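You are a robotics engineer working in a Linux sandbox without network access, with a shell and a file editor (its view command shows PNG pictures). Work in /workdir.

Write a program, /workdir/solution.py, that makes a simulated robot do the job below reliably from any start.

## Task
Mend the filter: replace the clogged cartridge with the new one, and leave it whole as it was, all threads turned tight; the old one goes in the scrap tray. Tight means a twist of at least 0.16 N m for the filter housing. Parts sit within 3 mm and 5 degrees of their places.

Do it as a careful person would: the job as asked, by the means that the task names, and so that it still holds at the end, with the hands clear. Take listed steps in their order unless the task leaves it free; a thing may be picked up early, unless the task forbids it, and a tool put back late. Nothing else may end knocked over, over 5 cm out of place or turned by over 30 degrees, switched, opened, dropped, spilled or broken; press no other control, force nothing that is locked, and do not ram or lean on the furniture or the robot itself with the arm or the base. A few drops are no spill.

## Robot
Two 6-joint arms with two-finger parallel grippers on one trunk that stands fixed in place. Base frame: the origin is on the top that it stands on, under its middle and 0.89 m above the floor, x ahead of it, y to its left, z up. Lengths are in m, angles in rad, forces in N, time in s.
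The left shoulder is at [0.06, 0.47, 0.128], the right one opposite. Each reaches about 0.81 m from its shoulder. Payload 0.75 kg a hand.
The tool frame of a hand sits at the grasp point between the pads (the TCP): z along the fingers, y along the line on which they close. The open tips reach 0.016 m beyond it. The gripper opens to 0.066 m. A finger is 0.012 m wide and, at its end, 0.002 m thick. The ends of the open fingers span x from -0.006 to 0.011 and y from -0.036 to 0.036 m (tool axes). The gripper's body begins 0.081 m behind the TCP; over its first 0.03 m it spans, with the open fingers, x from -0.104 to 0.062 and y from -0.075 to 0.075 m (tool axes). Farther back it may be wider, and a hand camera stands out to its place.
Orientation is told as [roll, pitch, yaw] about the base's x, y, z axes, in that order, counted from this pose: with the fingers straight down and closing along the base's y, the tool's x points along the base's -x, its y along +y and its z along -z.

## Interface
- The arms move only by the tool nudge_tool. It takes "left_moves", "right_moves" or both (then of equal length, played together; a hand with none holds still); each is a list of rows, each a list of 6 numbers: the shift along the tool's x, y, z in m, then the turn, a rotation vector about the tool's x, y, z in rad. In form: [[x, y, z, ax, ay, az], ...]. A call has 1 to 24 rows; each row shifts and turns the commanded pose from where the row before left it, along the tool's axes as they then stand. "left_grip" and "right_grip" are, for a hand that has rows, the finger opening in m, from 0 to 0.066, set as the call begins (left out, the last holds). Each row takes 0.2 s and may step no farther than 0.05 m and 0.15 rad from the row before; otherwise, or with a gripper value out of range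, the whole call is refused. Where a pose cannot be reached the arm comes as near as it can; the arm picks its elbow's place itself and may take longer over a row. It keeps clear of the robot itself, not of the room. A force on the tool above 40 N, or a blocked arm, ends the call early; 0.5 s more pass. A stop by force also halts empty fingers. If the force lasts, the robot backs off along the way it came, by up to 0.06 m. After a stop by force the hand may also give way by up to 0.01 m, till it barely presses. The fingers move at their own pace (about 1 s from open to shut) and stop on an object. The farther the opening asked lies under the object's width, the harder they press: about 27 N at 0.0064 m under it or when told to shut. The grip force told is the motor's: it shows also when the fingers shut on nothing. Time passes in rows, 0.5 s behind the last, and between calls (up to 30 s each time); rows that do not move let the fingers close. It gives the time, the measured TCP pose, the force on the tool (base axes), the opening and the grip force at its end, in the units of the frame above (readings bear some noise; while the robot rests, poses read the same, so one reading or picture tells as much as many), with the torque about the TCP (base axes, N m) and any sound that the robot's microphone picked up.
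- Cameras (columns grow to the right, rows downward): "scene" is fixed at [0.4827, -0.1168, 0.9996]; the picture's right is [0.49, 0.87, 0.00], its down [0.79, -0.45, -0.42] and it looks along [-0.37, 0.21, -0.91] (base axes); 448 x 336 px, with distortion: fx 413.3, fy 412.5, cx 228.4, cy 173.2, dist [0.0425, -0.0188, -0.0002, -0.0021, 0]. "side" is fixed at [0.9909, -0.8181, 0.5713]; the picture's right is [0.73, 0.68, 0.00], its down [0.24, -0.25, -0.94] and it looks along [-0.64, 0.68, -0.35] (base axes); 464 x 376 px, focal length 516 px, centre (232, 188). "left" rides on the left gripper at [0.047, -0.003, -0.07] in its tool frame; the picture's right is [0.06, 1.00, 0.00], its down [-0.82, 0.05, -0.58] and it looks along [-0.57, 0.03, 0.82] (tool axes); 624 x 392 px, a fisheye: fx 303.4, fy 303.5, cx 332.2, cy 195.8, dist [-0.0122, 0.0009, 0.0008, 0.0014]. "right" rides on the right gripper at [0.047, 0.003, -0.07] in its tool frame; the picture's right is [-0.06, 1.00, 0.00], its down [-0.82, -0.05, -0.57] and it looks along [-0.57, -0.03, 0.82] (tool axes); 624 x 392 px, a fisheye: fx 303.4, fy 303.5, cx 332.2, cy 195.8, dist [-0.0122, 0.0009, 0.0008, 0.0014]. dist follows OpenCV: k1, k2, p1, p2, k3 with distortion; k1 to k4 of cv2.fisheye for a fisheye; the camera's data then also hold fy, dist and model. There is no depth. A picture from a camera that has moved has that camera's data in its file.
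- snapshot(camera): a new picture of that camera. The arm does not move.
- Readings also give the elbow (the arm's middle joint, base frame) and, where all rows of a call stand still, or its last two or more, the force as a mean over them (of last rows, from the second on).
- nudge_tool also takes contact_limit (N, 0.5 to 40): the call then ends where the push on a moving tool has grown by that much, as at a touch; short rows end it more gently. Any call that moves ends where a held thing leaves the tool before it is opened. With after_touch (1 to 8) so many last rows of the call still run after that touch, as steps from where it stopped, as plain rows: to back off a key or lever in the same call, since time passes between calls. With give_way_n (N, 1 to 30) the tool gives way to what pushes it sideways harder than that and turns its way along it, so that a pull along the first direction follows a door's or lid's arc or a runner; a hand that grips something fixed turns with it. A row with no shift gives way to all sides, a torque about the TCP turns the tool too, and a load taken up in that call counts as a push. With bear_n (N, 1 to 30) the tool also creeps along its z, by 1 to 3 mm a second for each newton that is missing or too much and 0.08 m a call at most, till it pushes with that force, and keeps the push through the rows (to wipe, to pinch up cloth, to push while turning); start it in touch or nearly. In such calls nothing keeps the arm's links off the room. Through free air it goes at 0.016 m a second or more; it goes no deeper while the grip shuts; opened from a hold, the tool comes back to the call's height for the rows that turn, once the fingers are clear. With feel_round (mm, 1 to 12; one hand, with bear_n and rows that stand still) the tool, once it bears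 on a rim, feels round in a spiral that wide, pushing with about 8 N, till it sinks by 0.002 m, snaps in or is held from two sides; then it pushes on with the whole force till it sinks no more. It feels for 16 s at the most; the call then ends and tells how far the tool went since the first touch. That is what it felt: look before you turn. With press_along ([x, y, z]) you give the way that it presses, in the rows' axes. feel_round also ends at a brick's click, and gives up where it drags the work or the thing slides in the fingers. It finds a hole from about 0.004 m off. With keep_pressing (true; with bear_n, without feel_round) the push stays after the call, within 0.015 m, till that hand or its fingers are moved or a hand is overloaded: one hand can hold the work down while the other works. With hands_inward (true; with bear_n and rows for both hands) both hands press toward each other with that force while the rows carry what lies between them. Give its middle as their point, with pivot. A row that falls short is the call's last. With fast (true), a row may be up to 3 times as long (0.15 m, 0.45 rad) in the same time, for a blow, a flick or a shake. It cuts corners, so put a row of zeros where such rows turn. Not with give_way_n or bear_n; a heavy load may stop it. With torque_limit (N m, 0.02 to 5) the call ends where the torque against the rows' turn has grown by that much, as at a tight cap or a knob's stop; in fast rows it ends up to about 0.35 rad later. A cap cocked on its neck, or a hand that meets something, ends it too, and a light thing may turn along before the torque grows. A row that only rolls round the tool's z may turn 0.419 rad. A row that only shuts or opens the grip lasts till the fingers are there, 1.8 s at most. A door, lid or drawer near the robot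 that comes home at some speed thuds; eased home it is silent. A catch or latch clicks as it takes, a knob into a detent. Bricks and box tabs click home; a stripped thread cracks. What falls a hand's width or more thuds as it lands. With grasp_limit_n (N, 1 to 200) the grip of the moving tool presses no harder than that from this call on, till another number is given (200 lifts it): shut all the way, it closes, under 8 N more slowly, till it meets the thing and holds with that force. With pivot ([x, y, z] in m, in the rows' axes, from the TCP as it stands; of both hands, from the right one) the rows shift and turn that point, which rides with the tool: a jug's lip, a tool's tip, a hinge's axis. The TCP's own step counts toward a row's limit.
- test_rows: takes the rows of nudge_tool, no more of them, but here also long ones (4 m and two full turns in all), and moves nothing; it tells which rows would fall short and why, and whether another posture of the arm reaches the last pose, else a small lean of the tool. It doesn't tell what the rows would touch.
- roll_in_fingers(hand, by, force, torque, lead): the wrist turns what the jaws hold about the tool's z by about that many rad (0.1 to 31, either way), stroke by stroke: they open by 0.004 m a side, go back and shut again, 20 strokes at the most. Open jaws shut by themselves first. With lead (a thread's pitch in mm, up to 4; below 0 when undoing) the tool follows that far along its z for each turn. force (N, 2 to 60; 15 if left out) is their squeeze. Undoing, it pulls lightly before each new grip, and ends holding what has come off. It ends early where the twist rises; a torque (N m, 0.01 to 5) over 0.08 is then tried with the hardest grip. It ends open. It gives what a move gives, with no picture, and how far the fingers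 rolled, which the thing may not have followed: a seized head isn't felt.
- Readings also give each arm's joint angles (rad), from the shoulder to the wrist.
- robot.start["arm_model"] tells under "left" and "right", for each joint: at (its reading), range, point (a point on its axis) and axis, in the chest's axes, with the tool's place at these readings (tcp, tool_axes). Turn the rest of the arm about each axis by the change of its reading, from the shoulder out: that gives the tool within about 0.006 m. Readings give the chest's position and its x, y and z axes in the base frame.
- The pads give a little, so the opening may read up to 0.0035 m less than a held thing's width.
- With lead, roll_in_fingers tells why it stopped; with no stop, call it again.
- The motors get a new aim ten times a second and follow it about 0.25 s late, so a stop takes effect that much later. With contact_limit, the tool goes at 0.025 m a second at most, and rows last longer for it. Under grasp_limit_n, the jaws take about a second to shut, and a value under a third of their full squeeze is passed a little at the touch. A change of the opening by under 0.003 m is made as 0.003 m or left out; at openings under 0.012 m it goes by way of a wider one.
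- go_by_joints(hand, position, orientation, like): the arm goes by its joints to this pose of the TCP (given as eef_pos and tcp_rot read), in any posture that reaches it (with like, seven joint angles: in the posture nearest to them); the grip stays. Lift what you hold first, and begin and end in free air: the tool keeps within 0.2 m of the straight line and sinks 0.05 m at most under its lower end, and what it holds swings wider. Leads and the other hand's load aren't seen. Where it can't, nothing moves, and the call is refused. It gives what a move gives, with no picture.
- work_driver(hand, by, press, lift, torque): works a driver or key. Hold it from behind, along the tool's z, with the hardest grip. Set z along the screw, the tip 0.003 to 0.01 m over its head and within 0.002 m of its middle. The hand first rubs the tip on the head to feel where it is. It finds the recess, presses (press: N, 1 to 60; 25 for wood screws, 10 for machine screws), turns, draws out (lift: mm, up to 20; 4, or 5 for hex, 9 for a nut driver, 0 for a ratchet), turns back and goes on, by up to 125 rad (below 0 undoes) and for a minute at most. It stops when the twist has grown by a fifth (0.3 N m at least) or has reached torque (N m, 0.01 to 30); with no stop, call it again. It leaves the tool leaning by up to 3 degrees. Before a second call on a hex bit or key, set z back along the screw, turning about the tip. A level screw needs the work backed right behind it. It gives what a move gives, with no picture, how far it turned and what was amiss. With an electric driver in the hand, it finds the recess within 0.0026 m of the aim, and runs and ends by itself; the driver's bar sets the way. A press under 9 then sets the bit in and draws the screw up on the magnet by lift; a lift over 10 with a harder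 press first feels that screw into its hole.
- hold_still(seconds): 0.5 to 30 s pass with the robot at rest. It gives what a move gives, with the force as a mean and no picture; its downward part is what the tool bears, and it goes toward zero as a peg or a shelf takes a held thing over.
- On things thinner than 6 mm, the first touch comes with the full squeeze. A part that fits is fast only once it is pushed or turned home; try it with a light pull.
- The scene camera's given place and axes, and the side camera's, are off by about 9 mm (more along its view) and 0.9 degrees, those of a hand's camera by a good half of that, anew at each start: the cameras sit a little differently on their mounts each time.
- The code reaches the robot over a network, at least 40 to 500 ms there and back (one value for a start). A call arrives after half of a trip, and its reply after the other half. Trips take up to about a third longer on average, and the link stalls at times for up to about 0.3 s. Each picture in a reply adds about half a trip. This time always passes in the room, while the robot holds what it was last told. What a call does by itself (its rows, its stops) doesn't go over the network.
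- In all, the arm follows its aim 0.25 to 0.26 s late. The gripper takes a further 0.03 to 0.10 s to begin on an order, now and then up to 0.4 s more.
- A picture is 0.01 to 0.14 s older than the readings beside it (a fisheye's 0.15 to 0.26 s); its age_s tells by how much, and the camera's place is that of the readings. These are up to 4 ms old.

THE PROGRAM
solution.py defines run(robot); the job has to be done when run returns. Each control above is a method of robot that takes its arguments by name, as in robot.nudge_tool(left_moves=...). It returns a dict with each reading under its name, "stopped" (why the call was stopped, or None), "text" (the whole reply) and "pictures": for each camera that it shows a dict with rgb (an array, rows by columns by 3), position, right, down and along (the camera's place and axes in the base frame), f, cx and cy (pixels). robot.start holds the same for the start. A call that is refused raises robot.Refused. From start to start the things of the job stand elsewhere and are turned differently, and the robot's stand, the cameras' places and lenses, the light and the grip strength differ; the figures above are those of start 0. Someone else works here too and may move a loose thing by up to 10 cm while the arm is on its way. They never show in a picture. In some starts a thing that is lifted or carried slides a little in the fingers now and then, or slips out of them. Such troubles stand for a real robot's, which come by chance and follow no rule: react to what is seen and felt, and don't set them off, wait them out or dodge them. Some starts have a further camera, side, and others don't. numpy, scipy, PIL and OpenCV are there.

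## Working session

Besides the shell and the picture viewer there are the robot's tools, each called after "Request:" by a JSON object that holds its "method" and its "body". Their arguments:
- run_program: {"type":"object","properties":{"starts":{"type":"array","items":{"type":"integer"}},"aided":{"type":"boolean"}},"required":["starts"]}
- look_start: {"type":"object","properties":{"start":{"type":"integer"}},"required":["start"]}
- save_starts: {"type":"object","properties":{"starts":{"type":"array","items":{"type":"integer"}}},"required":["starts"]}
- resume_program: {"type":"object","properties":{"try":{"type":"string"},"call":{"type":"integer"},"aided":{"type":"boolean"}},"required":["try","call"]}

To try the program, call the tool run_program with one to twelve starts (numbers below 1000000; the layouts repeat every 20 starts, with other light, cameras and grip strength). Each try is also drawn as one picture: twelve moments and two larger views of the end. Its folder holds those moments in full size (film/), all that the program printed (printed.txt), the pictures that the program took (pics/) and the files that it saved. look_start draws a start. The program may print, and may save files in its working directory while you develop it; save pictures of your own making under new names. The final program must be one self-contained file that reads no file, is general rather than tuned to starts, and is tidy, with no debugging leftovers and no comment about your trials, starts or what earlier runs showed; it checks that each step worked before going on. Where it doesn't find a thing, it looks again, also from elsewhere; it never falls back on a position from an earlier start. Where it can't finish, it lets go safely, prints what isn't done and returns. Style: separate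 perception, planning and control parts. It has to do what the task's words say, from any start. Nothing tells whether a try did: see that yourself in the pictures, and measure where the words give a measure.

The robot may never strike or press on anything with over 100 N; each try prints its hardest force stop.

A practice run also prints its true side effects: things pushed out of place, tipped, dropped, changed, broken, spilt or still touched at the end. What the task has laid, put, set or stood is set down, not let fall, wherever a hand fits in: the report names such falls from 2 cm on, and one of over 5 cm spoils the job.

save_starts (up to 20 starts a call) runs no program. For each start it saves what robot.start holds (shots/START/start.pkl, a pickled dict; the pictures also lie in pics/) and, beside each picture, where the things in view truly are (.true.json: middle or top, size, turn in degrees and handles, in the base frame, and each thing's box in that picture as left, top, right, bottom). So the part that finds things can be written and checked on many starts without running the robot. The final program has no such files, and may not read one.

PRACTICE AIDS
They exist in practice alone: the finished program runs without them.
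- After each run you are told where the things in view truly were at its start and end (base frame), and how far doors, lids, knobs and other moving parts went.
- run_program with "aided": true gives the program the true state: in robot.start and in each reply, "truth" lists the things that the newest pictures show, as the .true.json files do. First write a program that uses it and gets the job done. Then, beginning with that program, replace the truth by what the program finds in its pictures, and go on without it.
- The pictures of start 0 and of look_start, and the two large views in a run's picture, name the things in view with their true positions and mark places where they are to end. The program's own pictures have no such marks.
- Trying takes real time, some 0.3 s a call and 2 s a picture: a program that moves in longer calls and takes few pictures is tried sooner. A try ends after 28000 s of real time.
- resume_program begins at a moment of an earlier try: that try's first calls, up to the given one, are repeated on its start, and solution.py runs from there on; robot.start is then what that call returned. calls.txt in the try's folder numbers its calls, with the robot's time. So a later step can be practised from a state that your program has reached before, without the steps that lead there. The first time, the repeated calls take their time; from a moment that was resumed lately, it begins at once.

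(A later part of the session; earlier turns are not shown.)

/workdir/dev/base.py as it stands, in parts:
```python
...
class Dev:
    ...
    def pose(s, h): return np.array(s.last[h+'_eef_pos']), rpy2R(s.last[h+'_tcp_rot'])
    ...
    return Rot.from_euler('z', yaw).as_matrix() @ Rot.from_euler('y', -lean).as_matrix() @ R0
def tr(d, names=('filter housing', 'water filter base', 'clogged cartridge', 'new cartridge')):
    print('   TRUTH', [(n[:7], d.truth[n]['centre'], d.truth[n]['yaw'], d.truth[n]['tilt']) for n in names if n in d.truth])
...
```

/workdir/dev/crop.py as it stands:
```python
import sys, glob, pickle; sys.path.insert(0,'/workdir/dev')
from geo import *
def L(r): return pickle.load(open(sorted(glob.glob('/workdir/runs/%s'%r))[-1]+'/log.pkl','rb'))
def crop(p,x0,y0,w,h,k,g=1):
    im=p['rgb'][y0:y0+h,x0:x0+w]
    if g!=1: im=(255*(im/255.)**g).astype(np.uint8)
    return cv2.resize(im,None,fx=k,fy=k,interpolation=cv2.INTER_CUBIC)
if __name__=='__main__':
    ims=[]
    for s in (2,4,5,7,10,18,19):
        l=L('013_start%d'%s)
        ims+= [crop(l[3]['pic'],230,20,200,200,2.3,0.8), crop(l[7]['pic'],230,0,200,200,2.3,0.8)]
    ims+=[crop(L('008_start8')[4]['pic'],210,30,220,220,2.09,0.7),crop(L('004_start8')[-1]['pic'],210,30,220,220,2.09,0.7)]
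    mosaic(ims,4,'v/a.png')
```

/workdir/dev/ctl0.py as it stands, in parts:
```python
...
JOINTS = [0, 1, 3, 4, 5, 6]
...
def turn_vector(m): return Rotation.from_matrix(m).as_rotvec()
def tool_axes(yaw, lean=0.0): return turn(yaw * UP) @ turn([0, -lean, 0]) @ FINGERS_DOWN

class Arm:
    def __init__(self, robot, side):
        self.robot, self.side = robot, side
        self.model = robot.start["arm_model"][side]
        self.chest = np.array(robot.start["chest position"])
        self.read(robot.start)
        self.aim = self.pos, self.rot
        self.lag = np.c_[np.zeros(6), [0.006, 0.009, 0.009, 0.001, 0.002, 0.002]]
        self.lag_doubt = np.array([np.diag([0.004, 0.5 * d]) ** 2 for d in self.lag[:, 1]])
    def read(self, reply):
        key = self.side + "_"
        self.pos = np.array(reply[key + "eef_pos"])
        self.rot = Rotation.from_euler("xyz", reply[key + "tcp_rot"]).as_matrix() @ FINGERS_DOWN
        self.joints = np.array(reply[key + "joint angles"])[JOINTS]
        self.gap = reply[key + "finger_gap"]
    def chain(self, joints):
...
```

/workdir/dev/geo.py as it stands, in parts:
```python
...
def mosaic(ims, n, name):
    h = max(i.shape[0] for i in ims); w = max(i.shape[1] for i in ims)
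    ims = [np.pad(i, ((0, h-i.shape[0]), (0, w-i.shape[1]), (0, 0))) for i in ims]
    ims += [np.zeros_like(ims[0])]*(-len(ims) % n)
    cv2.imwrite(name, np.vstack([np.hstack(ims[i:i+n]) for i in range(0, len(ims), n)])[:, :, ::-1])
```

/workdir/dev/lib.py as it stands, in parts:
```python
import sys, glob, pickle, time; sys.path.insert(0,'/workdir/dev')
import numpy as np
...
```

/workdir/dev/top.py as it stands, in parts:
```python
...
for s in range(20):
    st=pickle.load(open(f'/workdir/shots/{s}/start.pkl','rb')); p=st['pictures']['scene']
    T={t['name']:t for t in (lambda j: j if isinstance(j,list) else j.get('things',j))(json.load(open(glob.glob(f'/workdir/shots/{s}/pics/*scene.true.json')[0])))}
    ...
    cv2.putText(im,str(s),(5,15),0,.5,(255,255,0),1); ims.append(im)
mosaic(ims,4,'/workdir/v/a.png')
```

```bash
cd /workdir && cat > /tmp/t7.py <<'E'
import sys; sys.path.insert(0,'/workdir/dev')
exec(open('/workdir/dev/ctl0.py').read())
import matplotlib
E
python3 -c "import matplotlib" 2>&1; cat > /tmp/t7.py <<'E'
import sys; sys.path.insert(0,'/workdir/dev')
exec(open('/workdir/dev/ctl0.py').read())
class Rb: pass
ims=[]
for s in (17,3,1,16):
    log=pickle.load(open(f'/workdir/runs/014_start{s}/sysid.pkl','rb')); rb=Rb(); rb.start=pickle.load(open(f'/workdir/shots/{s}/start.pkl','rb'))
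    for h in ('left','right'):
        a=Arm(rb,h); lag=[]; q=[]
        for e in log[1:]:
            a.read(e['rep']); J=a.chain(a.joints)[2]; p,R=e['cmd'][h]
            lag.append(np.linalg.solve(J,np.r_[p-a.pos,turn_vector(R@a.rot.T)])); q.append(a.joints)
        lag=np.array(lag)*1000; q=np.array(q)*1000; q-=q[7]; lag-=lag[8:].mean(0)
        im=np.full((440,900,3),255,np.uint8)
        for k,j in enumerate((0,1,2,4)):
            y0=55+k*110; cv2.line(im,(0,y0),(900,y0),(200,200,200)); 
            for yy in(-30,30): cv2.line(im,(0,y0+yy),(900,y0+yy),(230,230,230))
            cv2.polylines(im,[np.int32(np.c_[np.arange(len(lag))*13+10,y0-3*lag[:,j]])],False,(0,0,255),1,cv2.LINE_AA)
            for i in range(1,len(q)):
                d=q[i,j]-q[i-1,j]
                if abs(d)>2.2: cv2.circle(im,(i*13+10,int(y0-3*lag[i,j])),3,(0,160,0) if d>0 else (255,0,0),-1)
        cv2.putText(im,f'{s} {h}',(5,15),0,.5,(0,0,0),1); ims.append(im)
cv2.imwrite('/workdir/v/a.png',np.vstack([np.hstack(ims[i:i+2]) for i in range(0,8,2)]))
# reach
a=Arm(rb,'left')
def ik(pos,rot):
    q=a.joints.copy()
    for _ in range(100):
        p,r,J=a.chain(q); st=np.linalg.solve(J.T@J+1e-6*np.eye(6),J.T@np.r_[pos-p,turn_vector(rot@r.T)]); q+=st/max(1,np.abs(st).max()/.2)
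    return q,np.linalg.norm(pos-p)
rg=np.array(a.model['range'])[JOINTS]
for d in (.1,.13,.16,.2,.25,.3,.35,.4,.45,.5,.53,.56,.58):
    ok=[]
    for z in np.arange(.05,.5,.01):
        q,e=ik(np.array([.06,.47-d,z]),tool_axes(0))
        if e<1e-4 and (q>rg[:,0]).all() and (q<rg[:,1]).all(): ok.append(z)
    print(d,np.round(ok[:1]+ok[-1:],2))
E
python3 /tmp/t7.py
```

```text
Traceback (most recent call last):
  File "<string>", line 1, in <module>
    import matplotlib
ModuleNotFoundError: No module named 'matplotlib'
0.1 [0.05 0.37]
0.13 [0.05 0.38]
0.16 [0.05 0.39]
0.2 [0.05 0.4 ]
0.25 [0.05 0.41]
0.3 [0.05 0.4 ]
0.35 [0.05 0.39]
0.4 [0.05 0.36]
0.45 [0.05 0.32]
0.5 [0.05 0.27]
0.53 [0.05 0.22]
0.56 [0.05 0.16]
0.58 [0.05 0.1 ]
```

View /workdir/v/a.png

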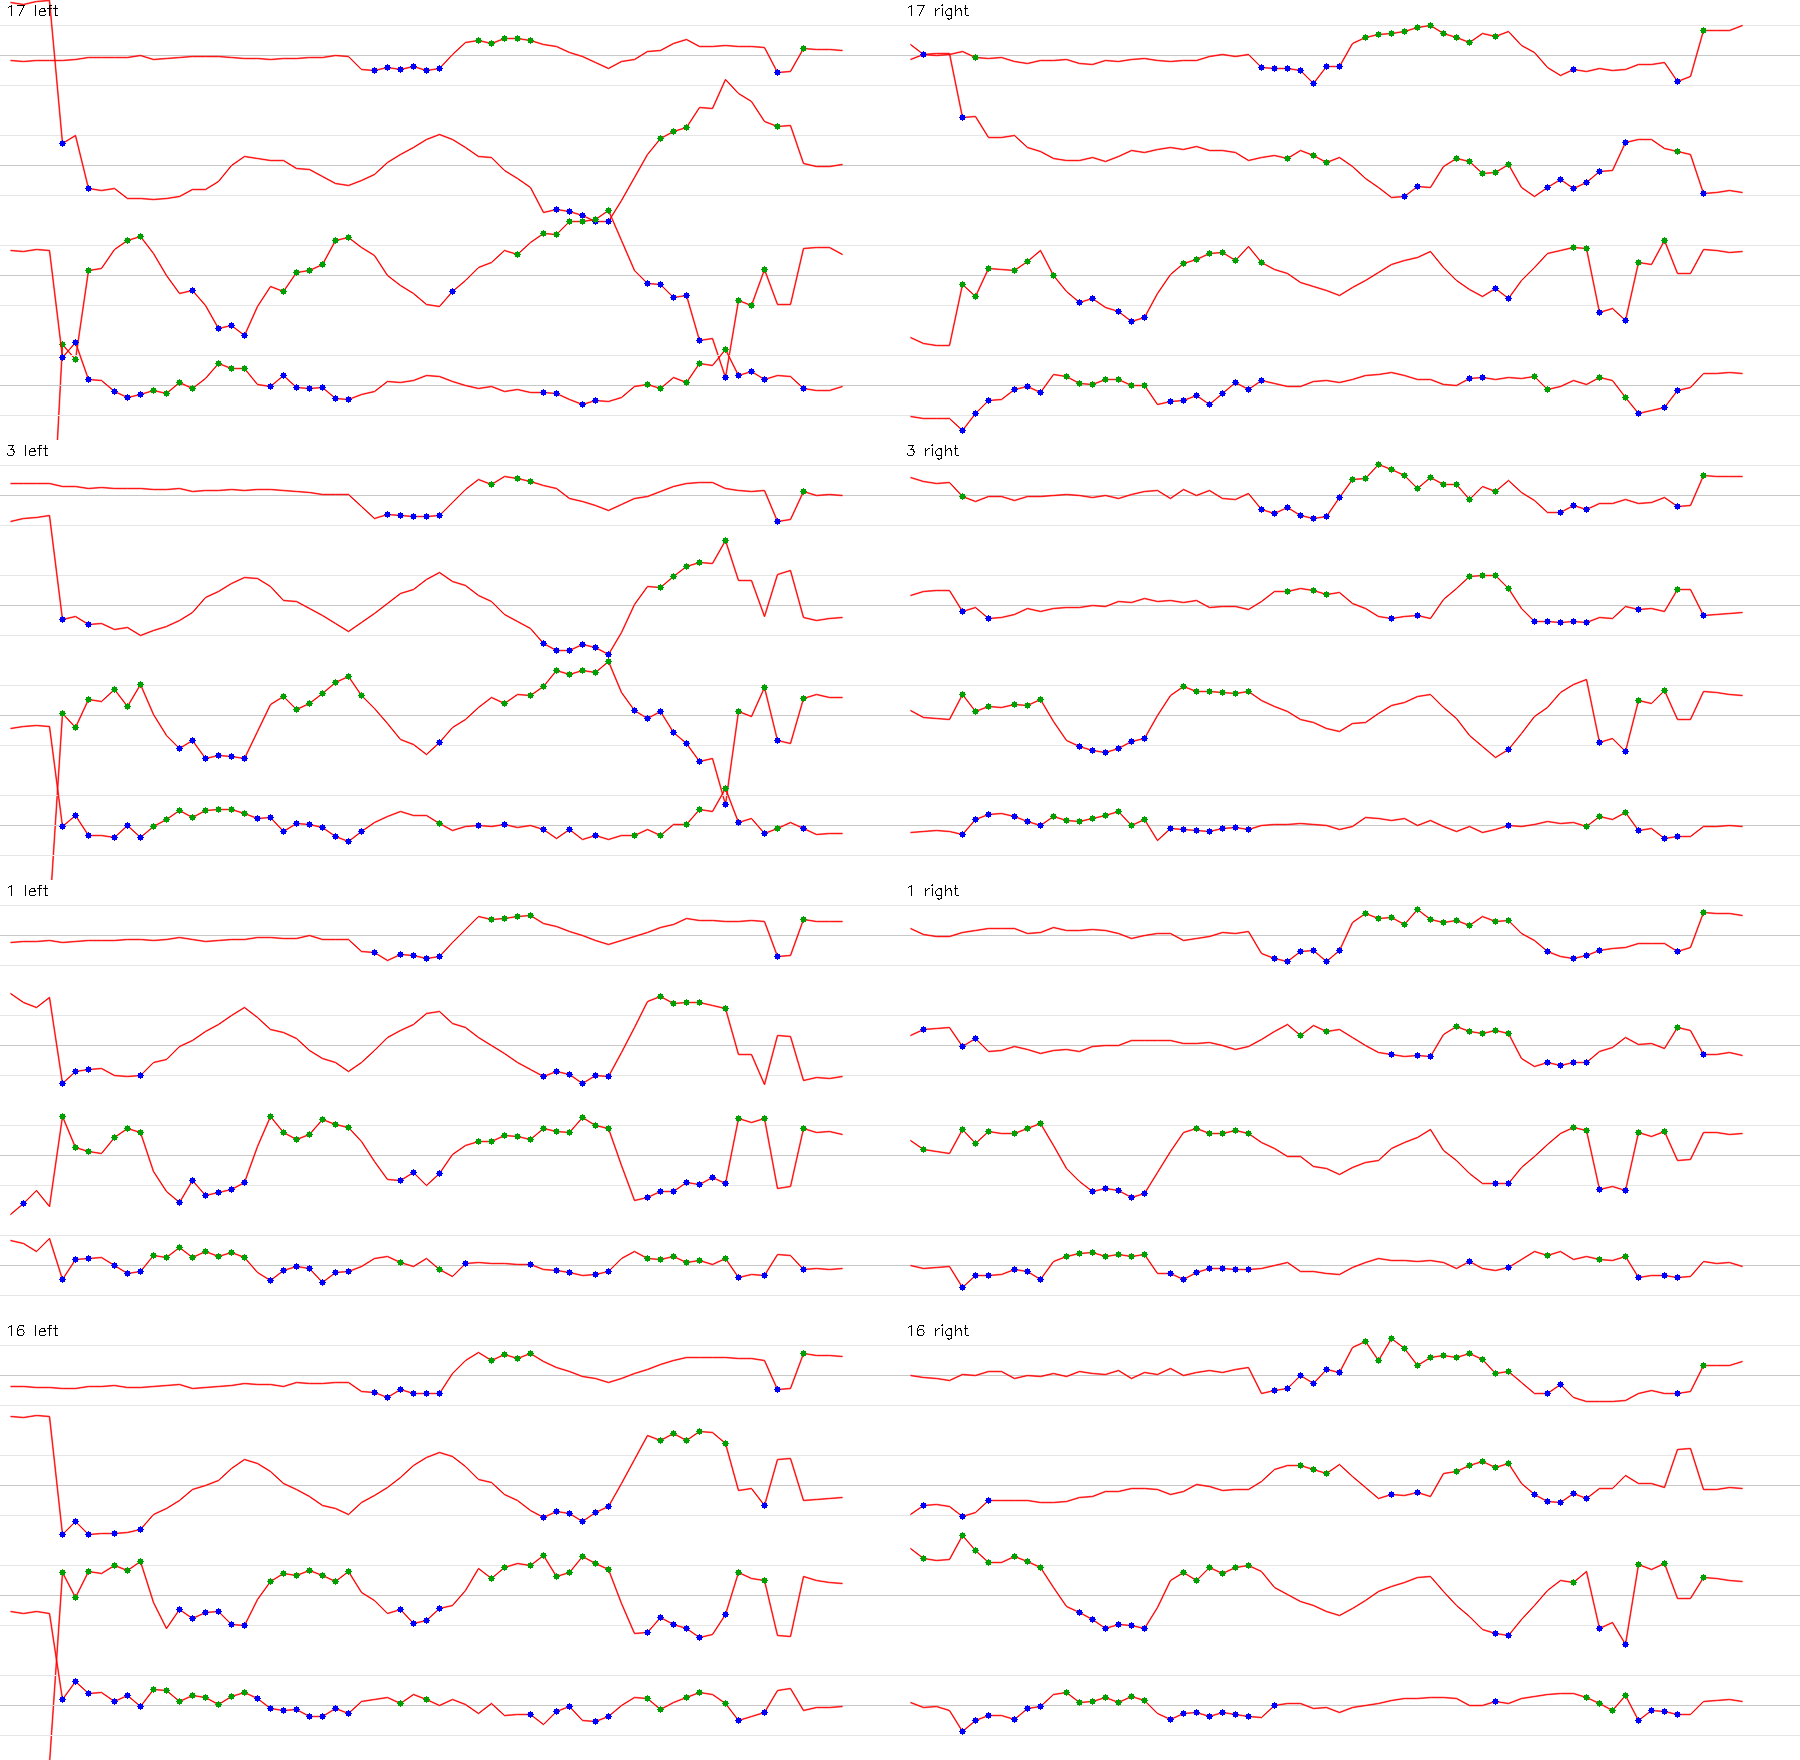

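```bash
cd /workdir && cat > /tmp/t8.py <<'E'
import sys, glob, json; sys.path.insert(0,'/workdir/dev')
exec(open('/workdir/dev/ctl0.py').read())
class Rb: pass
rb=Rb(); rb.start=pickle.load(open(f'/workdir/shots/0/start.pkl','rb')); a=Arm(rb,'left'); rg=np.array(a.model['range'])[JOINTS]
def ik(pos,rot):
    q=a.joints.copy()
    for _ in range(60):
        p,r,J=a.chain(q); st=np.linalg.solve(J.T@J+1e-6*np.eye(6),J.T@np.r_[pos-p,turn_vector(rot@r.T)]); q+=st/max(1,np.abs(st).max()/.2)
        if np.abs(st).max()<1e-5: break
    return q,np.linalg.norm(pos-p)
print('min lean deg; cols z',[.13,.16,.2,.24,.28,.32,.36])
for d in (.45,.48,.51,.54,.57,.6,.63):
    row=[]
    for z in (.13,.16,.2,.24,.28,.32,.36):
        for lean in range(-20,60,2):
            q,e=ik(np.array([.06,.47-d,z]),tool_axes(-np.pi/2,np.radians(lean)))
            if e<1e-4 and (q>rg[:,0]+.03).all() and (q<rg[:,1]-.03).all(): break
        row.append(lean)
    print(d,row)
print(tool_axes(-np.pi/2,.3)[:,2], ik(np.array([.06,-.05,.13]),tool_axes(-np.pi/2,.25)))
for s in range(20):
    j=json.load(open(glob.glob(f'/workdir/shots/{s}/pics/*scene.true.json')[0])); T={t['name']:t for t in (j if isinstance(j,list) else j['things'])}
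    H=np.array(T['filter housing']['centre'][:2]); C=np.array(T['new cartridge']['centre'][:2]); B=np.array(T['water filter base']['centre'][:2]); sg=-np.sign(C[1]); Tr=np.array(T['scrap tray']['centre'][:2])
    S=np.array([.06,.47*sg]); N=S*[1,-1]; ang=lambda v:np.degrees(np.arctan2(v[1],v[0]))
    print(s,H,'dS %.3f dN %.3f'%(np.linalg.norm(H-S),np.linalg.norm(H-N)),'plate dir %.0f  to N %.0f'%(ang(B-H),ang(N-H)),'cart d %.3f tray d %.3f'%(np.linalg.norm(C-N),np.linalg.norm(Tr-S)), T['water filter base']['size'])
E
python3 /tmp/t8.py; cat > /tmp/c.py <<'E'
import sys; sys.path.insert(0,'/workdir/dev')
from crop import *
ims=[]
for r in ('004_start8','008_start8','009_start8','003_start8'):
    for e in L(r):
        if e['cam']=='side': ims.append(crop(e['pic'],100,0,330,300,2.7,.6))
print(len(ims))
for s in (0,1,3,4,5,7,9,10):
    st=pickle.load(open(f'/workdir/shots/{s}/start.pkl','rb'))
    if 'side' in st['pictures']: ims.append(crop(st['pictures']['side'],70,30,330,300,2.7,.6))
mosaic(ims[:2]+ims[-2:],2,'/workdir/v/a.png')
E
python3 /tmp/c.py
```

```text
min lean deg; cols z [0.13, 0.16, 0.2, 0.24, 0.28, 0.32, 0.36]
0.45 [-20, -20, -20, -16, -8, 0, 8]
0.48 [-20, -20, -16, -10, -2, 6, 16]
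0.51 [-18, -14, -8, -2, 6, 14, 22]
0.54 [-8, -4, 0, 6, 14, 20, 28]
0.57 [0, 4, 8, 14, 20, 28, 36]
0.6 [10, 12, 16, 22, 28, 34, 42]
0.63 [18, 20, 24, 30, 36, 42, 48]
[ 0.     -0.2955 -0.9553] (array([ 1.571 ,  0.4163,  1.3384, -0.0002,  1.1377, -0.0005]), np.float64(3.6381836757933433e-10))
0 [ 0.212 -0.037] dS 0.459 dN 0.529 plate dir 100  to N 107 cart d 0.201 tray d 0.236 [0.246, 0.124, 0.196]
1 [0.138 0.034] dS 0.443 dN 0.510 plate dir -77  to N -99 cart d 0.220 tray d 0.211 [0.246, 0.124, 0.196]
2 [0.211 0.023] dS 0.472 dN 0.516 plate dir -122  to N -107 cart d 0.221 tray d 0.248 [0.246, 0.124, 0.196]
3 [0.257 0.002] dS 0.508 dN 0.511 plate dir -79  to N -113 cart d 0.187 tray d 0.248 [0.246, 0.124, 0.196]
4 [0.158 0.026] dS 0.455 dN 0.506 plate dir -74  to N -101 cart d 0.174 tray d 0.221 [0.246, 0.124, 0.196]
5 [0.203 0.026] dS 0.466 dN 0.516 plate dir -123  to N -106 cart d 0.226 tray d 0.224 [0.246, 0.124, 0.196]
6 [0.188 0.035] dS 0.453 dN 0.521 plate dir -106  to N -104 cart d 0.199 tray d 0.236 [0.246, 0.124, 0.196]
7 [ 0.192 -0.016] dS 0.473 dN 0.504 plate dir 99  to N 105 cart d 0.236 tray d 0.236 [0.246, 0.124, 0.196]
8 [0.255 0.022] dS 0.489 dN 0.529 plate dir -81  to N -112 cart d 0.217 tray d 0.256 [0.246, 0.124, 0.196]
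9 [ 0.146 -0.006] dS 0.472 dN 0.484 plate dir 95  to N 100 cart d 0.194 tray d 0.230 [0.246, 0.124, 0.196]
10 [ 0.197 -0.012] dS 0.478 dN 0.501 plate dir 106  to N 106 cart d 0.223 tray d 0.229 [0.246, 0.124, 0.196]
11 [ 0.179 -0.012] dS 0.473 dN 0.496 plate dir 81  to N 104 cart d 0.221 tray d 0.242 [0.246, 0.124, 0.196]
12 [0.159 0.029] dS 0.452 dN 0.509 plate dir -103  to N -101 cart d 0.225 tray d 0.213 [0.246, 0.124, 0.196]
13 [0.171 0.009] dS 0.474 dN 0.492 plate dir -106  to N -103 cart d 0.191 tray d 0.257 [0.246, 0.124, 0.196]
14 [0.202 0.037] dS 0.456 dN 0.527 plate dir -104  to N -106 cart d 0.263 tray d 0.219 [0.246, 0.124, 0.196]
15 [0.212 0.027] dS 0.468 dN 0.520 plate dir -85  to N -107 cart d 0.213 tray d 0.233 [0.246, 0.124, 0.196]
16 [ 0.178 -0.033] dS 0.453 dN 0.517 plate dir 82  to N 103 cart d 0.184 tray d 0.230 [0.246, 0.124, 0.196]
17 [ 0.142 -0.018] dS 0.495 dN 0.459 plate dir -81  to N -100 cart d 0.201 tray d 0.295 [0.246, 0.124, 0.196]
18 [0.199 0.021] dS 0.470 dN 0.510 plate dir -52  to N -106 cart d 0.220 tray d 0.224 [0.246, 0.124, 0.196]
19 [0.221 0.062] dS 0.439 dN 0.556 plate dir -94  to N -107 cart d 0.214 tray d 0.203 [0.246, 0.124, 0.196]
3
```

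View /workdir/v/a.png

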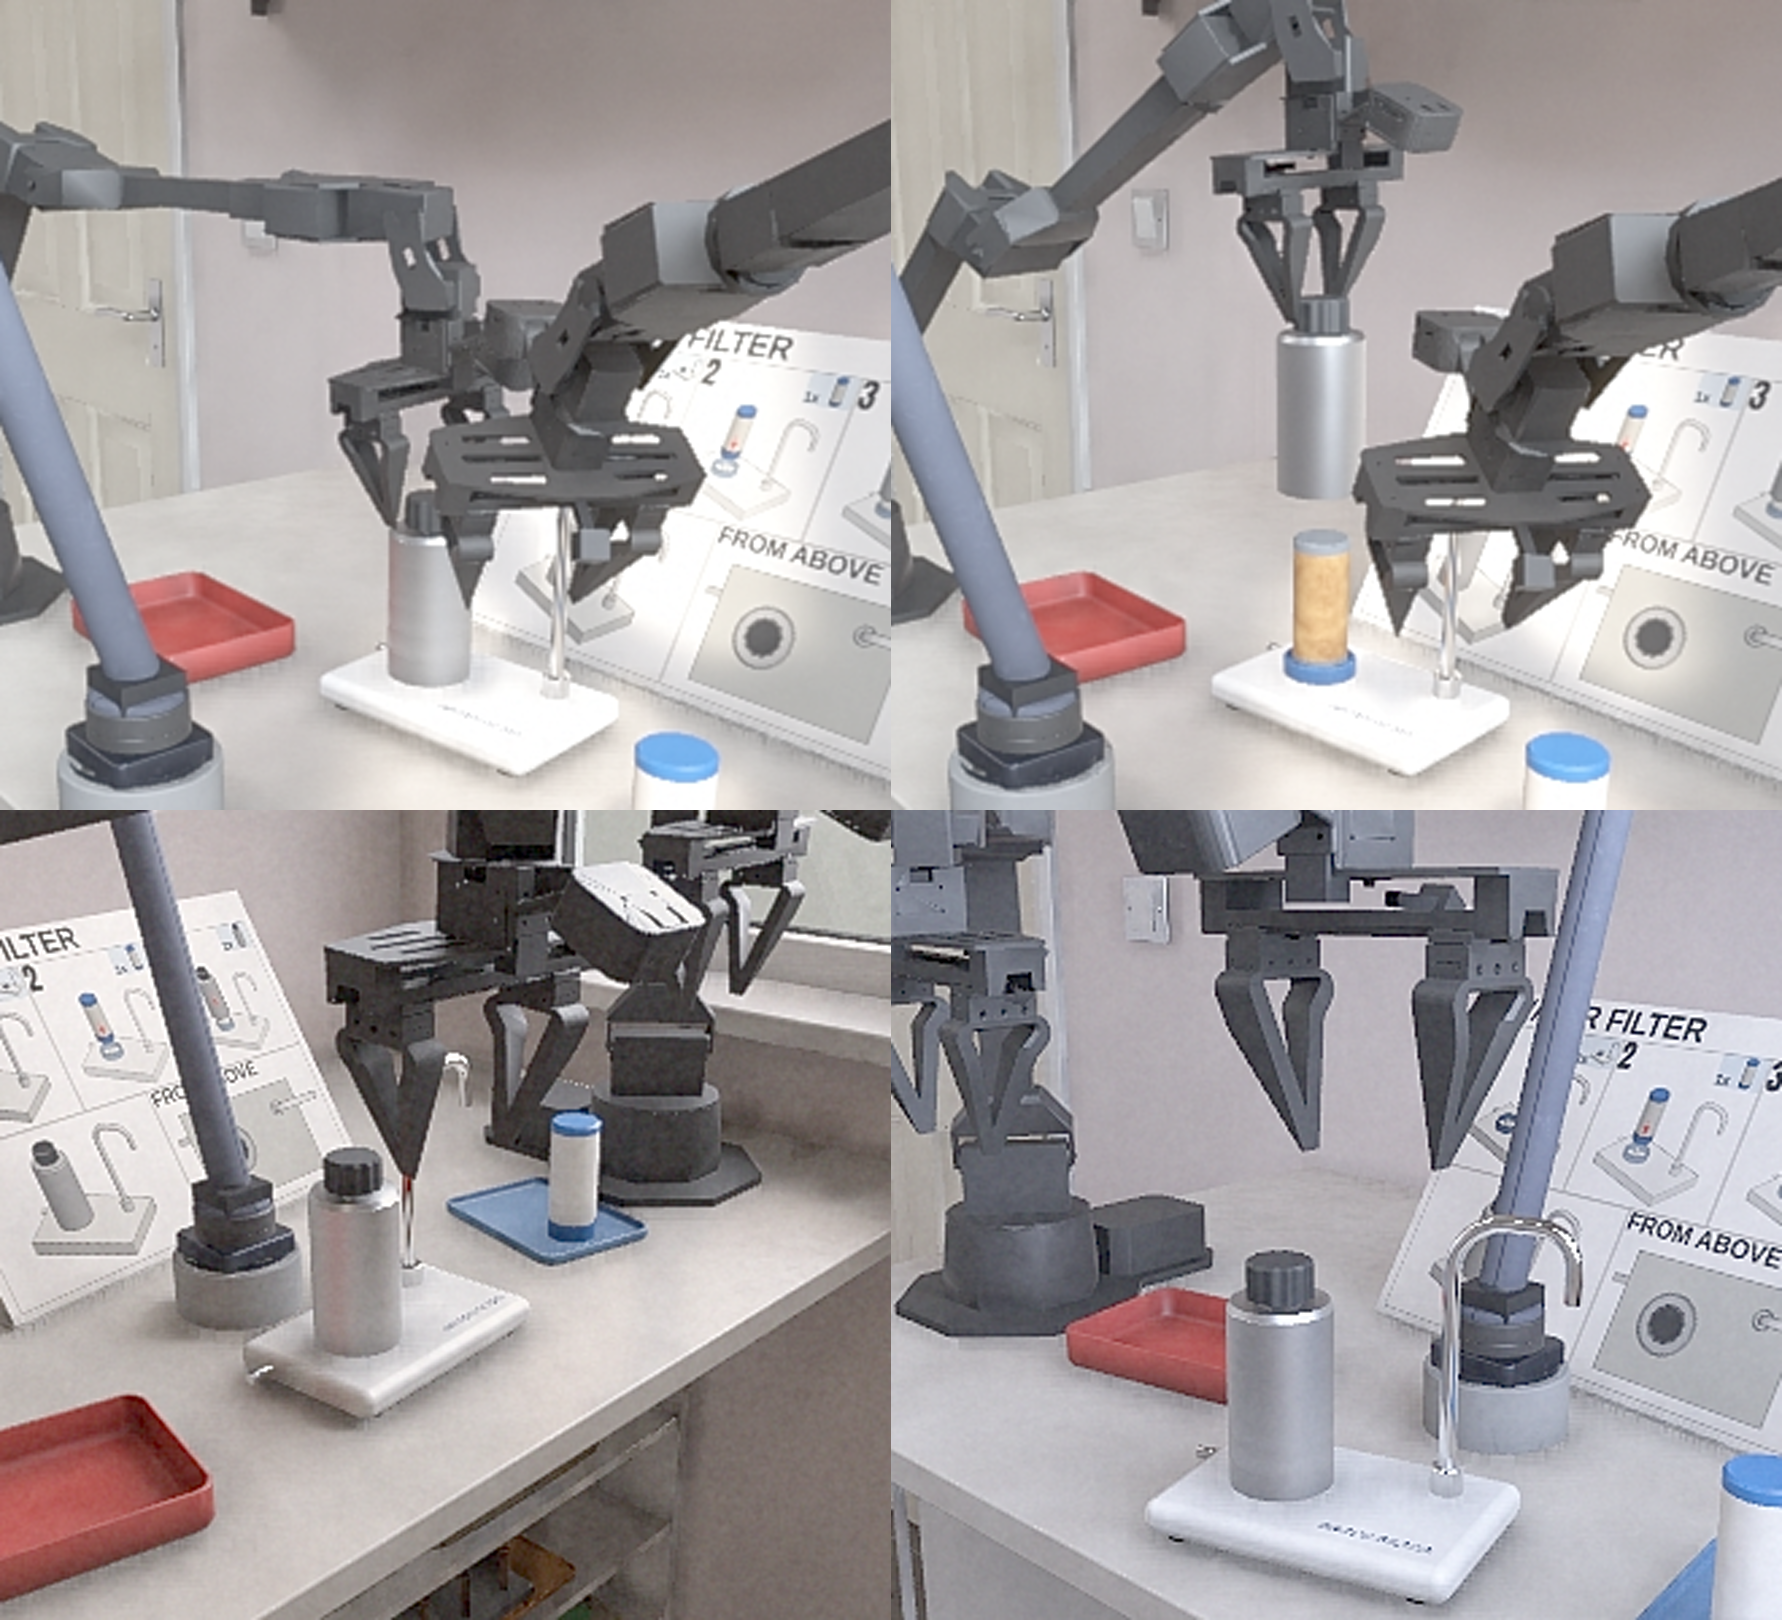

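```bash
cd /workdir && cat > src/a_head.py <<'E'
"""Replace the clogged cartridge of a counter-top water filter.

The file has four parts: geometry, perception (from pictures to places), control (from places to
robot calls) and planning (the steps of the job). Lengths are in metres, angles in radians.
"""
from dataclasses import dataclass, replace

import cv2
import numpy as np
from scipy.optimize import least_squares
from scipy.spatial.transform import Rotation

# ================================================================ geometry

UP = np.array([0.0, 0.0, 1.0])
FINGERS_DOWN = np.diag([-1.0, 1.0, -1.0])


def unit(vector):
    return np.asarray(vector, float) / np.linalg.norm(vector, axis=-1, keepdims=True)


def turn(vector):
    return cv2.Rodrigues(np.array(vector, float))[0]


def turn_vector(matrix):
    return Rotation.from_matrix(matrix).as_rotvec()


def heading(yaw):
    return np.array([np.cos(yaw), np.sin(yaw), 0.0])


def at_height(point, z):
    return np.array([point[0], point[1], z])


def level_distance(a, b):
    return np.linalg.norm(np.asarray(a)[..., :2] - np.asarray(b)[..., :2], axis=-1)


def tool_axes(yaw, lean=0.0):
    """Fingers down with the camera behind them as seen along yaw; a lean points them ahead."""
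    return turn(yaw * UP) @ turn([0, -lean, 0]) @ FINGERS_DOWN


def grid(centre, reach, step):
    """A level square of points round centre, as an array of rows by columns by 3."""
    ticks = np.arange(-round(reach / step), round(reach / step) + 1) * step
    x, y = np.meshgrid(ticks, ticks, indexing="ij")
    return np.stack([x, y, 0 * x], -1) + centre


@dataclass(frozen=True)
class Pose:
    """Where a round part is: the middle of its top and its axis. From a picture also the turn of its
    flutes and the share of its edges that were found."""
    top: np.ndarray
    axis: np.ndarray
    spin: float = 0.0
    support: float = 0.0

    def below(self, depth):
        return self.top - depth * self.axis

    def out_of(self, pos, rot):
        """This pose, given in the frame (pos, rot), told in the outer frame."""
        return replace(self, top=pos + rot @ self.top, axis=rot @ self.axis)

    def into(self, pos, rot):
        return replace(self, top=(self.top - pos) @ rot, axis=self.axis @ rot)

E
cat > src/b_see.py <<'E'

# ============================================================== perception

CHANNELS = {
    "dark": lambda r, g, b: -100 * np.log(r + g + b + 60),
    "blue": lambda r, g, b: b - r,
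    "brown": lambda r, g, b: 0.4 * r + 0.6 * g - b,
}
BLEED = {"dark": 0.55, "blue": 0.4, "brown": 0.3}  # pixels by which blur eats into the darker side of an edge


class View:
    """A picture with the place and axes (rows: right, down, along) of its camera."""

    def __init__(self, picture, origin=None, axes=None):
        self.picture = picture
        self.rgb = cv2.GaussianBlur(np.asarray(picture["rgb"], np.float32), (0, 0), 0.7)
        self.origin = np.array(picture["position"] if origin is None else origin, float)
        self.axes = np.array([picture[k] for k in ("right", "down", "along")] if axes is None else axes, float)
        self.layers = {name: mix(*cv2.split(self.rgb)) for name, mix in CHANNELS.items()}
        self.clear = np.zeros(self.rgb.shape[:2], np.float32)
        self.clear[2:-2, 2:-2] = 1

    def project(self, points):
        x, y, z = np.moveaxis((points - self.origin) @ self.axes.T, -1, 0)
        lens, k = self.picture, self.picture.get("dist")
        if lens.get("model") == "fisheye":
            radius = np.maximum(np.hypot(x, y), 1e-9)
            angle = np.arctan2(radius, z)
            scale = angle * np.polyval([k[3], k[2], k[1], k[0], 1], np.minimum(angle, 1.4) ** 2) / radius
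            x, y = x * scale, y * scale
        else:
            x, y = x / np.maximum(z, 1e-3), y / np.maximum(z, 1e-3)
            if k is not None:
                r2 = np.minimum(x * x + y * y, 1.5)
                scale = np.polyval([k[4], k[1], k[0], 1], r2)
                x, y = (x * scale + 2 * k[2] * x * y + k[3] * (r2 + 2 * x * x),
                        y * scale + k[2] * (r2 + 2 * y * y) + 2 * k[3] * x * y)
        return np.stack([lens["f"] * x + lens["cx"], lens.get("fy", lens["f"]) * y + lens["cy"]], -1)

    @staticmethod
    def sample(image, pixels):
        flat = np.float32(pixels).reshape(-1, 2)
        values = cv2.remap(image, np.resize(flat, (len(flat) // 512 + 1, 512, 2)), None, cv2.INTER_LINEAR)
        return values.reshape(-1, *image.shape[2:])[:len(flat)].reshape(pixels.shape[:-1] + image.shape[2:])

    def shows(self, pixels):
        return self.sample(self.clear, pixels) > 0.99

    def cover(self, polygon, margin):
        """Leave out the part of the picture inside a polygon of pixels, and a margin round it."""
        polygon = np.int32(np.round(np.clip(polygon, -5000, 5000)))
        cv2.fillPoly(self.clear, [polygon], 0)
        cv2.polylines(self.clear, [polygon], True, 0, 2 * margin - 1)

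    def edges(self, channel, pixels, normals, reach):
        """Offsets along the normals to where the channel falls most steeply, and how steeply it falls."""
        ticks = np.arange(-reach - 1, reach + 1.1, 0.5)
        profile = self.sample(self.layers[channel], pixels[:, None] + ticks[:, None] * normals[:, None])
        fall = profile[:, :-2] - profile[:, 2:]
        peaks = (fall[:, 1:-1] >= fall[:, :-2]) & (fall[:, 1:-1] > fall[:, 2:])
        ticks, rows = ticks[2:-2], np.arange(len(pixels))
        best = np.argmax(peaks * fall[:, 1:-1] * np.exp(-0.7 * (ticks / reach) ** 2), axis=1)
        before, peak, after = (fall[rows, best + i] for i in range(3))
        shift = 0.25 * (after - before) / np.maximum(2 * peak - before - after, 1e-3)
        return ticks[best] + np.clip(shift, -0.25, 0.25) + BLEED[channel], peak * peaks[rows, best]


# ---- round parts

@dataclass(frozen=True)
class Contour:
    """An edge of a round part at a depth under its top: the "near" or "far" arc of a circle, or the two
    "sides" from there down to end. The channel is higher inside than outside (sign 1) or lower (-1)."""
    kind: str
    radius: float
    depth: float
    channel: str
    sign: int = 1
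    end: float = 0.0
    flutes: float = 0.0


@dataclass(frozen=True)
class Shape:
    """A round part: its outer size and its contours, of which the first two outline its top."""
    name: str
    radius: float
    length: float
    contours: tuple


FLUTES = 12
HOUSING = Shape("housing", 0.031, 0.136, (
    Contour("far", 0.0195, 0.001, "dark", flutes=0.0006),
    Contour("near", 0.0195, 0.021, "dark", flutes=0.0006)))
NEW = Shape("new cartridge", 0.021, 0.105, (
    Contour("far", 0.0207, 0.001, "blue"),
    Contour("near", 0.0205, 0.0075, "blue"),
    Contour("near", 0.0205, 0.0903, "blue", -1),
    Contour("sides", 0.0205, 0.02, "blue", -1, end=0.088)))
OLD = Shape("clogged cartridge", 0.021, 0.105, (
    Contour("far", 0.0207, 0.001, "dark"),
    Contour("near", 0.0205, 0.0075, "brown", -1),
    Contour("near", 0.0205, 0.0903, "brown"),
    Contour("sides", 0.0205, 0.02, "brown", end=0.088)))
NECK = Shape("neck", 0.0275, 0.012, (
    Contour("far", 0.0275, 0.0, "blue"),
    Contour("near", 0.0275, 0.012, "blue")))


def trace(contour, pose, eye, count):
    """Points on a contour as seen from eye, and their outward directions. pose.top may hold many places."""
    sight = eye - pose.top
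    toward = sight - (sight @ pose.axis)[..., None] * pose.axis + 1e-9
    grazing = np.arccos(np.minimum(contour.radius / np.linalg.norm(toward, axis=-1), 1))[..., None]
    share = (np.arange(count) + 0.5) / count
    depth = np.full(count, contour.depth)
    if contour.kind == "near":
        angle = grazing * (2 * share - 1) * 0.92
    elif contour.kind == "far":
        angle = np.pi + (np.pi - grazing) * (2 * share - 1) * 0.97
    else:
        angle = grazing * np.sign(share - 0.5)
        depth = contour.depth + (contour.end - contour.depth) * (2 * share % 1)
    toward = unit(toward)[..., None, :]
    outward = np.cos(angle)[..., None] * toward + np.sin(angle)[..., None] * np.cross(pose.axis, toward)
    radius = contour.radius
    if contour.flutes and pose.spin:
        bearing = np.arctan2(outward[..., 1], outward[..., 0])
        radius = radius + contour.flutes * np.cos(FLUTES * (bearing - pose.spin))[..., None]
    return pose.top[..., None, :] - depth[:, None] * pose.axis + radius * outward, outward


def hide_part(view, shape, pose, depth=None):
    """Leave out what a part covers in the picture, down to a depth under its top."""
    rims = [trace(Contour(kind, shape.radius, d, ""), pose, view.origin, 20)[0]
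            for kind in ("near", "far") for d in (0.0, depth or shape.length)]
    view.cover(cv2.convexHull(np.float32(view.project(np.concatenate(rims))))[:, 0], 2)


def contrast(view, contours, pose, slack):
    """How well the picture differs from just inside to just outside the contours, from -1 to 1."""
    total, seen = 0.0, 0.0
    for contour in contours:
        points, outward = trace(contour, pose, view.origin, 14)
        inner, outer = view.project(points - slack * outward), view.project(points + slack * outward)
        layer, shown = view.layers[contour.channel], view.shows(outer)
        step = contour.sign * (view.sample(layer, inner) - view.sample(layer, outer))
        total += (step / (np.abs(step) + 25) * shown).sum(-1)
        seen += shown.sum(-1)
    return total / np.maximum(seen, 9 * len(contours))


def fit_contours(view, shape, pose, lean_doubt, height_doubt=0.02):
    """Move a pose till the shape's contours lie on edges of the picture."""
    sideways = np.linalg.svd(pose.axis[None])[2][1:]
    doubt = np.array([0.02, 0.02, height_doubt, lean_doubt, lean_doubt, 0.3])
    signs = np.array([contour.sign for contour in shape.contours])

    def posed(change):
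        return Pose(pose.top + change[:3], unit(pose.axis + change[3:5] @ sideways), spin and spin + change[5])

    def traced(change):
        return np.stack([trace(contour, posed(change), view.origin, 48) for contour in shape.contours], 1)

    change, spin = np.zeros(6), 0.0
    for lap, reach in enumerate((4, 3, 3, 2, 2, 2)):
        points, outward = traced(change)
        pixels = view.project(points)
        along = np.array([pose.axis + 0 * out if contour.kind == "sides" else np.cross(pose.axis, out)
                          for contour, out in zip(shape.contours, outward)])
        normals = unit((view.project(points + 1e-4 * along) - pixels)[..., ::-1] * [1, -1])
        outside = ((view.project(points + 1e-4 * outward) - pixels) * normals).sum(-1)
        normals *= (np.sign(outside) * signs[:, None])[..., None]
        offsets, strength = np.hstack([view.edges(contour.channel, at, across, reach)
                                       for contour, at, across in zip(shape.contours, pixels, normals)])
        spacing = np.minimum(np.linalg.norm(pixels[:, 1] - pixels[:, 0], axis=-1) / 2, 1)
        shown = (spacing[:, None] * view.shows(pixels)).ravel()
        trust = np.clip((strength - 2) / 8, 0, 1) * shown
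        slopes = np.array([((view.project(traced(change + 1e-5 * e)[0]) - pixels) * normals).sum(-1).ravel() / 1e-5
                           for e in np.eye(6)])
        misses = offsets
        for _ in range(5):
            weighted = slopes * trust / (1 + (misses / (0.3 * reach)) ** 2) ** 2
            step = np.linalg.solve(weighted @ slopes.T + np.diag(doubt ** -2), weighted @ offsets - change / doubt ** 2)
            misses = offsets - step @ slopes
        change += step
        if lap == 1 and shape.contours[0].flutes:
            bearing = np.arctan2(outward[..., 1], outward[..., 0]).ravel()
            spin = np.angle(np.sum(trust * misses * np.exp(1j * FLUTES * bearing))) / FLUTES + 2 * np.pi
    agrees = (np.abs(misses) < 0.8) & (strength > 3)
    return replace(posed(change), support=(shown * agrees).sum() / max(shown.sum(), 16))


def best_places(scores, places, count, apart):
    """The places with the highest scores, no two of them closer than apart."""
    scores, places, chosen = scores.ravel().copy(), places.reshape(-1, 3), []
    for _ in range(count):
        chosen.append(places[np.argmax(scores)])
        scores[np.linalg.norm(places - chosen[-1], axis=-1) < apart] = -np.inf
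    return chosen


def likely_tops(view, shape, guess, reach, count):
    places = grid(guess.top, reach, 0.002 if reach < 0.05 else 0.003)
    return best_places(contrast(view, shape.contours[:2], Pose(places, guess.axis), 0.003), places, count, 0.01)


def search(view, shape, guess, reach, lean_doubt, height_doubt=0.02):
    """The pose of the shape that fits the picture best, with its top within about reach of the guess."""
    poses = []
    for place in likely_tops(view, shape, guess, reach, 4):
        depths = 1 + np.linspace(-1, 1, 13) * min(0.15, height_doubt / np.linalg.norm(place - view.origin))
        near = view.origin + (grid(place, 0.004, 0.001) - view.origin) * depths[:, None, None, None]
        for top in best_places(contrast(view, shape.contours[:2], Pose(near, guess.axis), 0.0012), near, 2, 0.01):
            axis = guess.axis
            if shape.contours[2:]:
                axis = max(unit(grid(axis, 1.5 * lean_doubt, 0.025).reshape(-1, 3)),
                           key=lambda lean: contrast(view, shape.contours[2:], Pose(top, lean), 0.002))
            poses.append(fit_contours(view, shape, Pose(top, axis), lean_doubt, height_doubt))
        if max(pose.support for pose in poses) > 0.75:
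            break
    return max(poses, key=lambda pose: pose.support)


# ---- the hand's own fingers

FINGER_OUTLINE = np.array([[0.012, 0.007, 0.0012], [0.0092, 0, 0.016], [-0.0012, 0, 0.016], [-0.0042, 0, -0.0036]])


def finger_outlines(gap):
    """Both fingertips as the hand's camera sees them, in tool axes: back, end and inner edge."""
    return np.array([(FINGER_OUTLINE + [0, gap / 2, 0]) * [1, side, 1] for side in (-1, 1)])


def hide_fingers(view, outlines):
    for back, corner, heel, inner in view.project(outlines):
        beyond = corner + unit(back - corner) * 600
        view.cover([beyond, corner, heel, heel + unit(inner - heel) * 600, beyond + [0, 600]], 3)


def seat_camera(view, gap):
    """Where the fingertips show that a hand's camera really sits: its place and axes, like the view's in
    tool axes, and how well the worst edges agree with them."""
    corners = finger_outlines(gap)
    points = corners[:, :-1, None] + np.linspace(0.15, 0.85, 10)[:, None] * np.diff(corners, axis=1)[:, :, None]
    normals = unit(np.diff(view.project(corners), axis=1)[..., ::-1] * [1, -1]) * np.array([1, -1])[:, None, None]
    points, normals = points.reshape(-1, 3), np.repeat(normals.reshape(-1, 2), 10, axis=0)
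    shifts = grid(np.zeros(3), 0.014, 0.001) + np.arange(-0.016, 0.017, 0.002)[:, None, None, None] * UP
    pixels, layer = view.project(points[::3] - shifts.reshape(-1, 1, 3)), view.layers["dark"]
    step = view.sample(layer, pixels - 3 * normals[::3]) - view.sample(layer, pixels + 3 * normals[::3])
    seat = np.r_[shifts.reshape(-1, 3)[np.argmax((step / (np.abs(step) + 25)).sum(-1))], 0, 0, 0]

    def seen_from(change):
        return view.project((points - view.origin - change[:3]) @ turn(change[3:]) + view.origin)

    def misses(change):
        return np.r_[((seen_from(change) - found) * normals).sum(-1) * (strength > 8), change[3:] * [200, 200, 40]]

    for reach in (5, 3, 2):
        pixels = seen_from(seat)
        offsets, strength = view.edges("dark", pixels, normals, reach)
        found = pixels + offsets[:, None] * normals
        seat = least_squares(misses, seat, loss="soft_l1", f_scale=0.7, x_scale=0.001).x
    agrees = (np.abs(misses(seat)[:-3]) < 1.2) & (strength > 8)
    return view.origin + seat[:3], view.axes @ turn(seat[3:]).T, np.sort(agrees.reshape(6, -1).mean(-1))[:2].mean()


# ---- the counter, seen from above

CELL = 0.004
COUNTER = grid([0.16, 0.0, 0.0], 0.48, CELL)[60:-60]
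SCRAP_TRAY = ("red", (0.17, 0.13), 0.02)  # colour, size and mean height
SPARES_TRAY = ("blue", (0.16, 0.12), 0.006)


def from_above(view, height):
    """Masks over COUNTER, at a height, of what a picture shows there."""
    pixels = view.project(COUNTER + height * UP)
    rgb, shown = view.sample(view.rgb, pixels) + 5, view.shows(pixels)
    light = shown & (rgb.min(-1) > 0.65 * rgb.max(-1)) & (rgb.max(-1) > 90)
    rgb /= np.median(rgb[light], axis=0) if light.any() else 255
    r, g, b = cv2.split(rgb)
    level = cv2.GaussianBlur(np.log(g), (0, 0), 0.6)
    rough = np.abs(level - cv2.medianBlur(level, 5)) + np.hypot(*np.gradient(level))
    return {"shown": shown,
            "red": shown & (r > 1.8 * g) & (r > 0.25),
            "blue": shown & (b > 1.5 * r) & (b - r > 0.2),
            "bare": shown & (rgb.min(-1) > 0.72 * rgb.max(-1)) & (g > 0.55) & (rough < 0.06)}


def find_tray(views, colour, size, height):
    """The middle of a tray's floor, or None where the pictures don't show enough of it."""
    votes = np.zeros(COUNTER.shape[:2], np.float32)
    for view in views:
        masks = from_above(view, height)
        votes += masks[colour] * 1.0 - masks["bare"]
    votes, patch, fits = np.clip(votes, -1, 1), grid(np.zeros(3), 0.13, CELL), []
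    for yaw in np.arange(0, np.pi, 0.1):
        beyond = (np.abs(patch @ turn(yaw * UP))[..., :2] - np.array(size) / 2).max(-1)
        inside = np.float32(beyond < 0)
        scores = cv2.filter2D(votes, -1, inside / inside.sum(), borderType=cv2.BORDER_CONSTANT)
        fits.append((scores.max(), COUNTER.reshape(-1, 3)[np.argmax(scores)]))
    score, middle = max(fits, key=lambda fit: fit[0])
    return middle if score > 0.4 else None


def room_on_counter(views):
    """For each place of COUNTER, how far the pictures show bare counter all round it."""
    bare = np.any([from_above(view, 0.0)["bare"] for view in views], axis=0)
    return cv2.distanceTransform(np.pad(np.uint8(bare), 1), cv2.DIST_L2, 5)[1:-1, 1:-1] * CELL

E
cat > /tmp/t9.py <<'E'
import sys, json; sys.path.insert(0,'/workdir/dev')
from lib import *
ims=[]
items=[(s,pickle.load(open(f'/workdir/shots/{s}/start.pkl','rb'))['pictures']['scene']) for s in range(20)]
items+=[(s,L('013_start%d'%s)[0]['pic']) for s in (0,7,10,16,18)]
for s,pic in items:
    j=json.load(open(glob.glob(f'/workdir/shots/{s}/pics/*scene.true.json')[0])); T={t['name']:np.array(t.get('centre',[0,0,0])) for t in (j if isinstance(j,list) else j['things'])}
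    v=View(pic); t0=time.time(); a=find_tray([v],*SCRAP_TRAY); b=find_tray([v],*SPARES_TRAY); t1=time.time()
    k=likely_tops(v,HOUSING,Pose(np.array([.2,0,.161]),UP),.18,3)
    f=lambda p,n: None if p is None or n not in T else int(level_distance(p,T[n])*1000)
    print(s,f(a,'scrap tray'),f(b,'blue saucer tray'),[f(x,'filter housing') for x in k],np.round([contrast(v,HOUSING.contours,Pose(x,UP),.003) for x in k],2),'%.2f %.2f'%(t1-t0,time.time()-t1))
    m=from_above(v,0); im=np.uint8(v.sample(v.rgb,v.project(COUNTER))); r=room_on_counter([v])
    im[m['bare']]=im[m['bare']]*[.6,1,.6]; im[r>.045]=(255,255,0); im[m['red']]=(255,0,0); im[m['blue']]=(0,0,255)
    ims.append(cv2.resize(im[::-1,::-1],None,fx=1.55,fy=1.55))
mosaic(ims,5,'/workdir/v/a.png')
E
sed -i 's/^def overlay.*/def overlay(view,shape,pose,k=2,size=110,dbg=None,label=""):/' dev/lib.py; python3 /tmp/t9.py
```

```text
0 5 6 [6, 175, 187] [0.65 0.51 0.48] 0.15 0.12
1 8 15 [11, 173, 7] [0.64 0.45 0.41] 0.14 0.07
2 16 18 [13, 157, 12] [0.59 0.41 0.4 ] 0.14 0.07
3 15 9 [11, 22, 7] [0.59 0.45 0.43] 0.13 0.07
4 13 12 [15, 204, 216] [0.62 0.52 0.46] 0.14 0.07
5 16 16 [12, 186, 176] [0.65 0.41 0.39] 0.14 0.07
6 22 19 [18, 158, 22] [0.65 0.43 0.42] 0.14 0.07
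7 11 20 [14, 9, 149] [0.71 0.41 0.39] 0.14 0.07
8 19 14 [12, 5, 17] [0.53 0.44 0.43] 0.14 0.07
9 3 7 [0, 222, 189] [0.57 0.51 0.45] 0.14 0.07
10 19 24 [20, 185, 127] [0.65 0.53 0.45] 0.14 0.08
11 17 26 [18, 213, 197] [0.7  0.51 0.48] 0.14 0.07
12 18 25 [15, 223, 19] [0.6  0.41 0.4 ] 0.14 0.07
13 22 23 [18, 13, 248] [0.65 0.5  0.42] 0.14 0.07
14 17 23 [17, 228, 190] [0.63 0.46 0.43] 0.14 0.07
15 26 27 [25, 210, 28] [0.63 0.48 0.48] 0.14 0.07
16 None 17 [10, 177, 1] [0.64 0.45 0.4 ] 0.14 0.07
17 24 18 [14, 206, 229] [0.7  0.45 0.44] 0.15 0.10
18 48 11 [13, 18, 187] [0.67 0.45 0.31] 0.15 0.08
19 7 18 [8, 3, 160] [0.63 0.48 0.36] 0.15 0.08
0 9 6 [6, 159, 117] [0.66 0.39 0.38] 0.15 0.09
7 11 20 [14, 9, 149] [0.71 0.4  0.38] 0.15 0.08
10 19 26 [20, 9, 204] [0.65 0.37 0.37] 0.15 0.08
16 15 18 [10, 5, 141] [0.64 0.39 0.38] 0.14 0.08
18 48 9 [13, 18, 187] [0.67 0.46 0.31] 0.14 0.08
```

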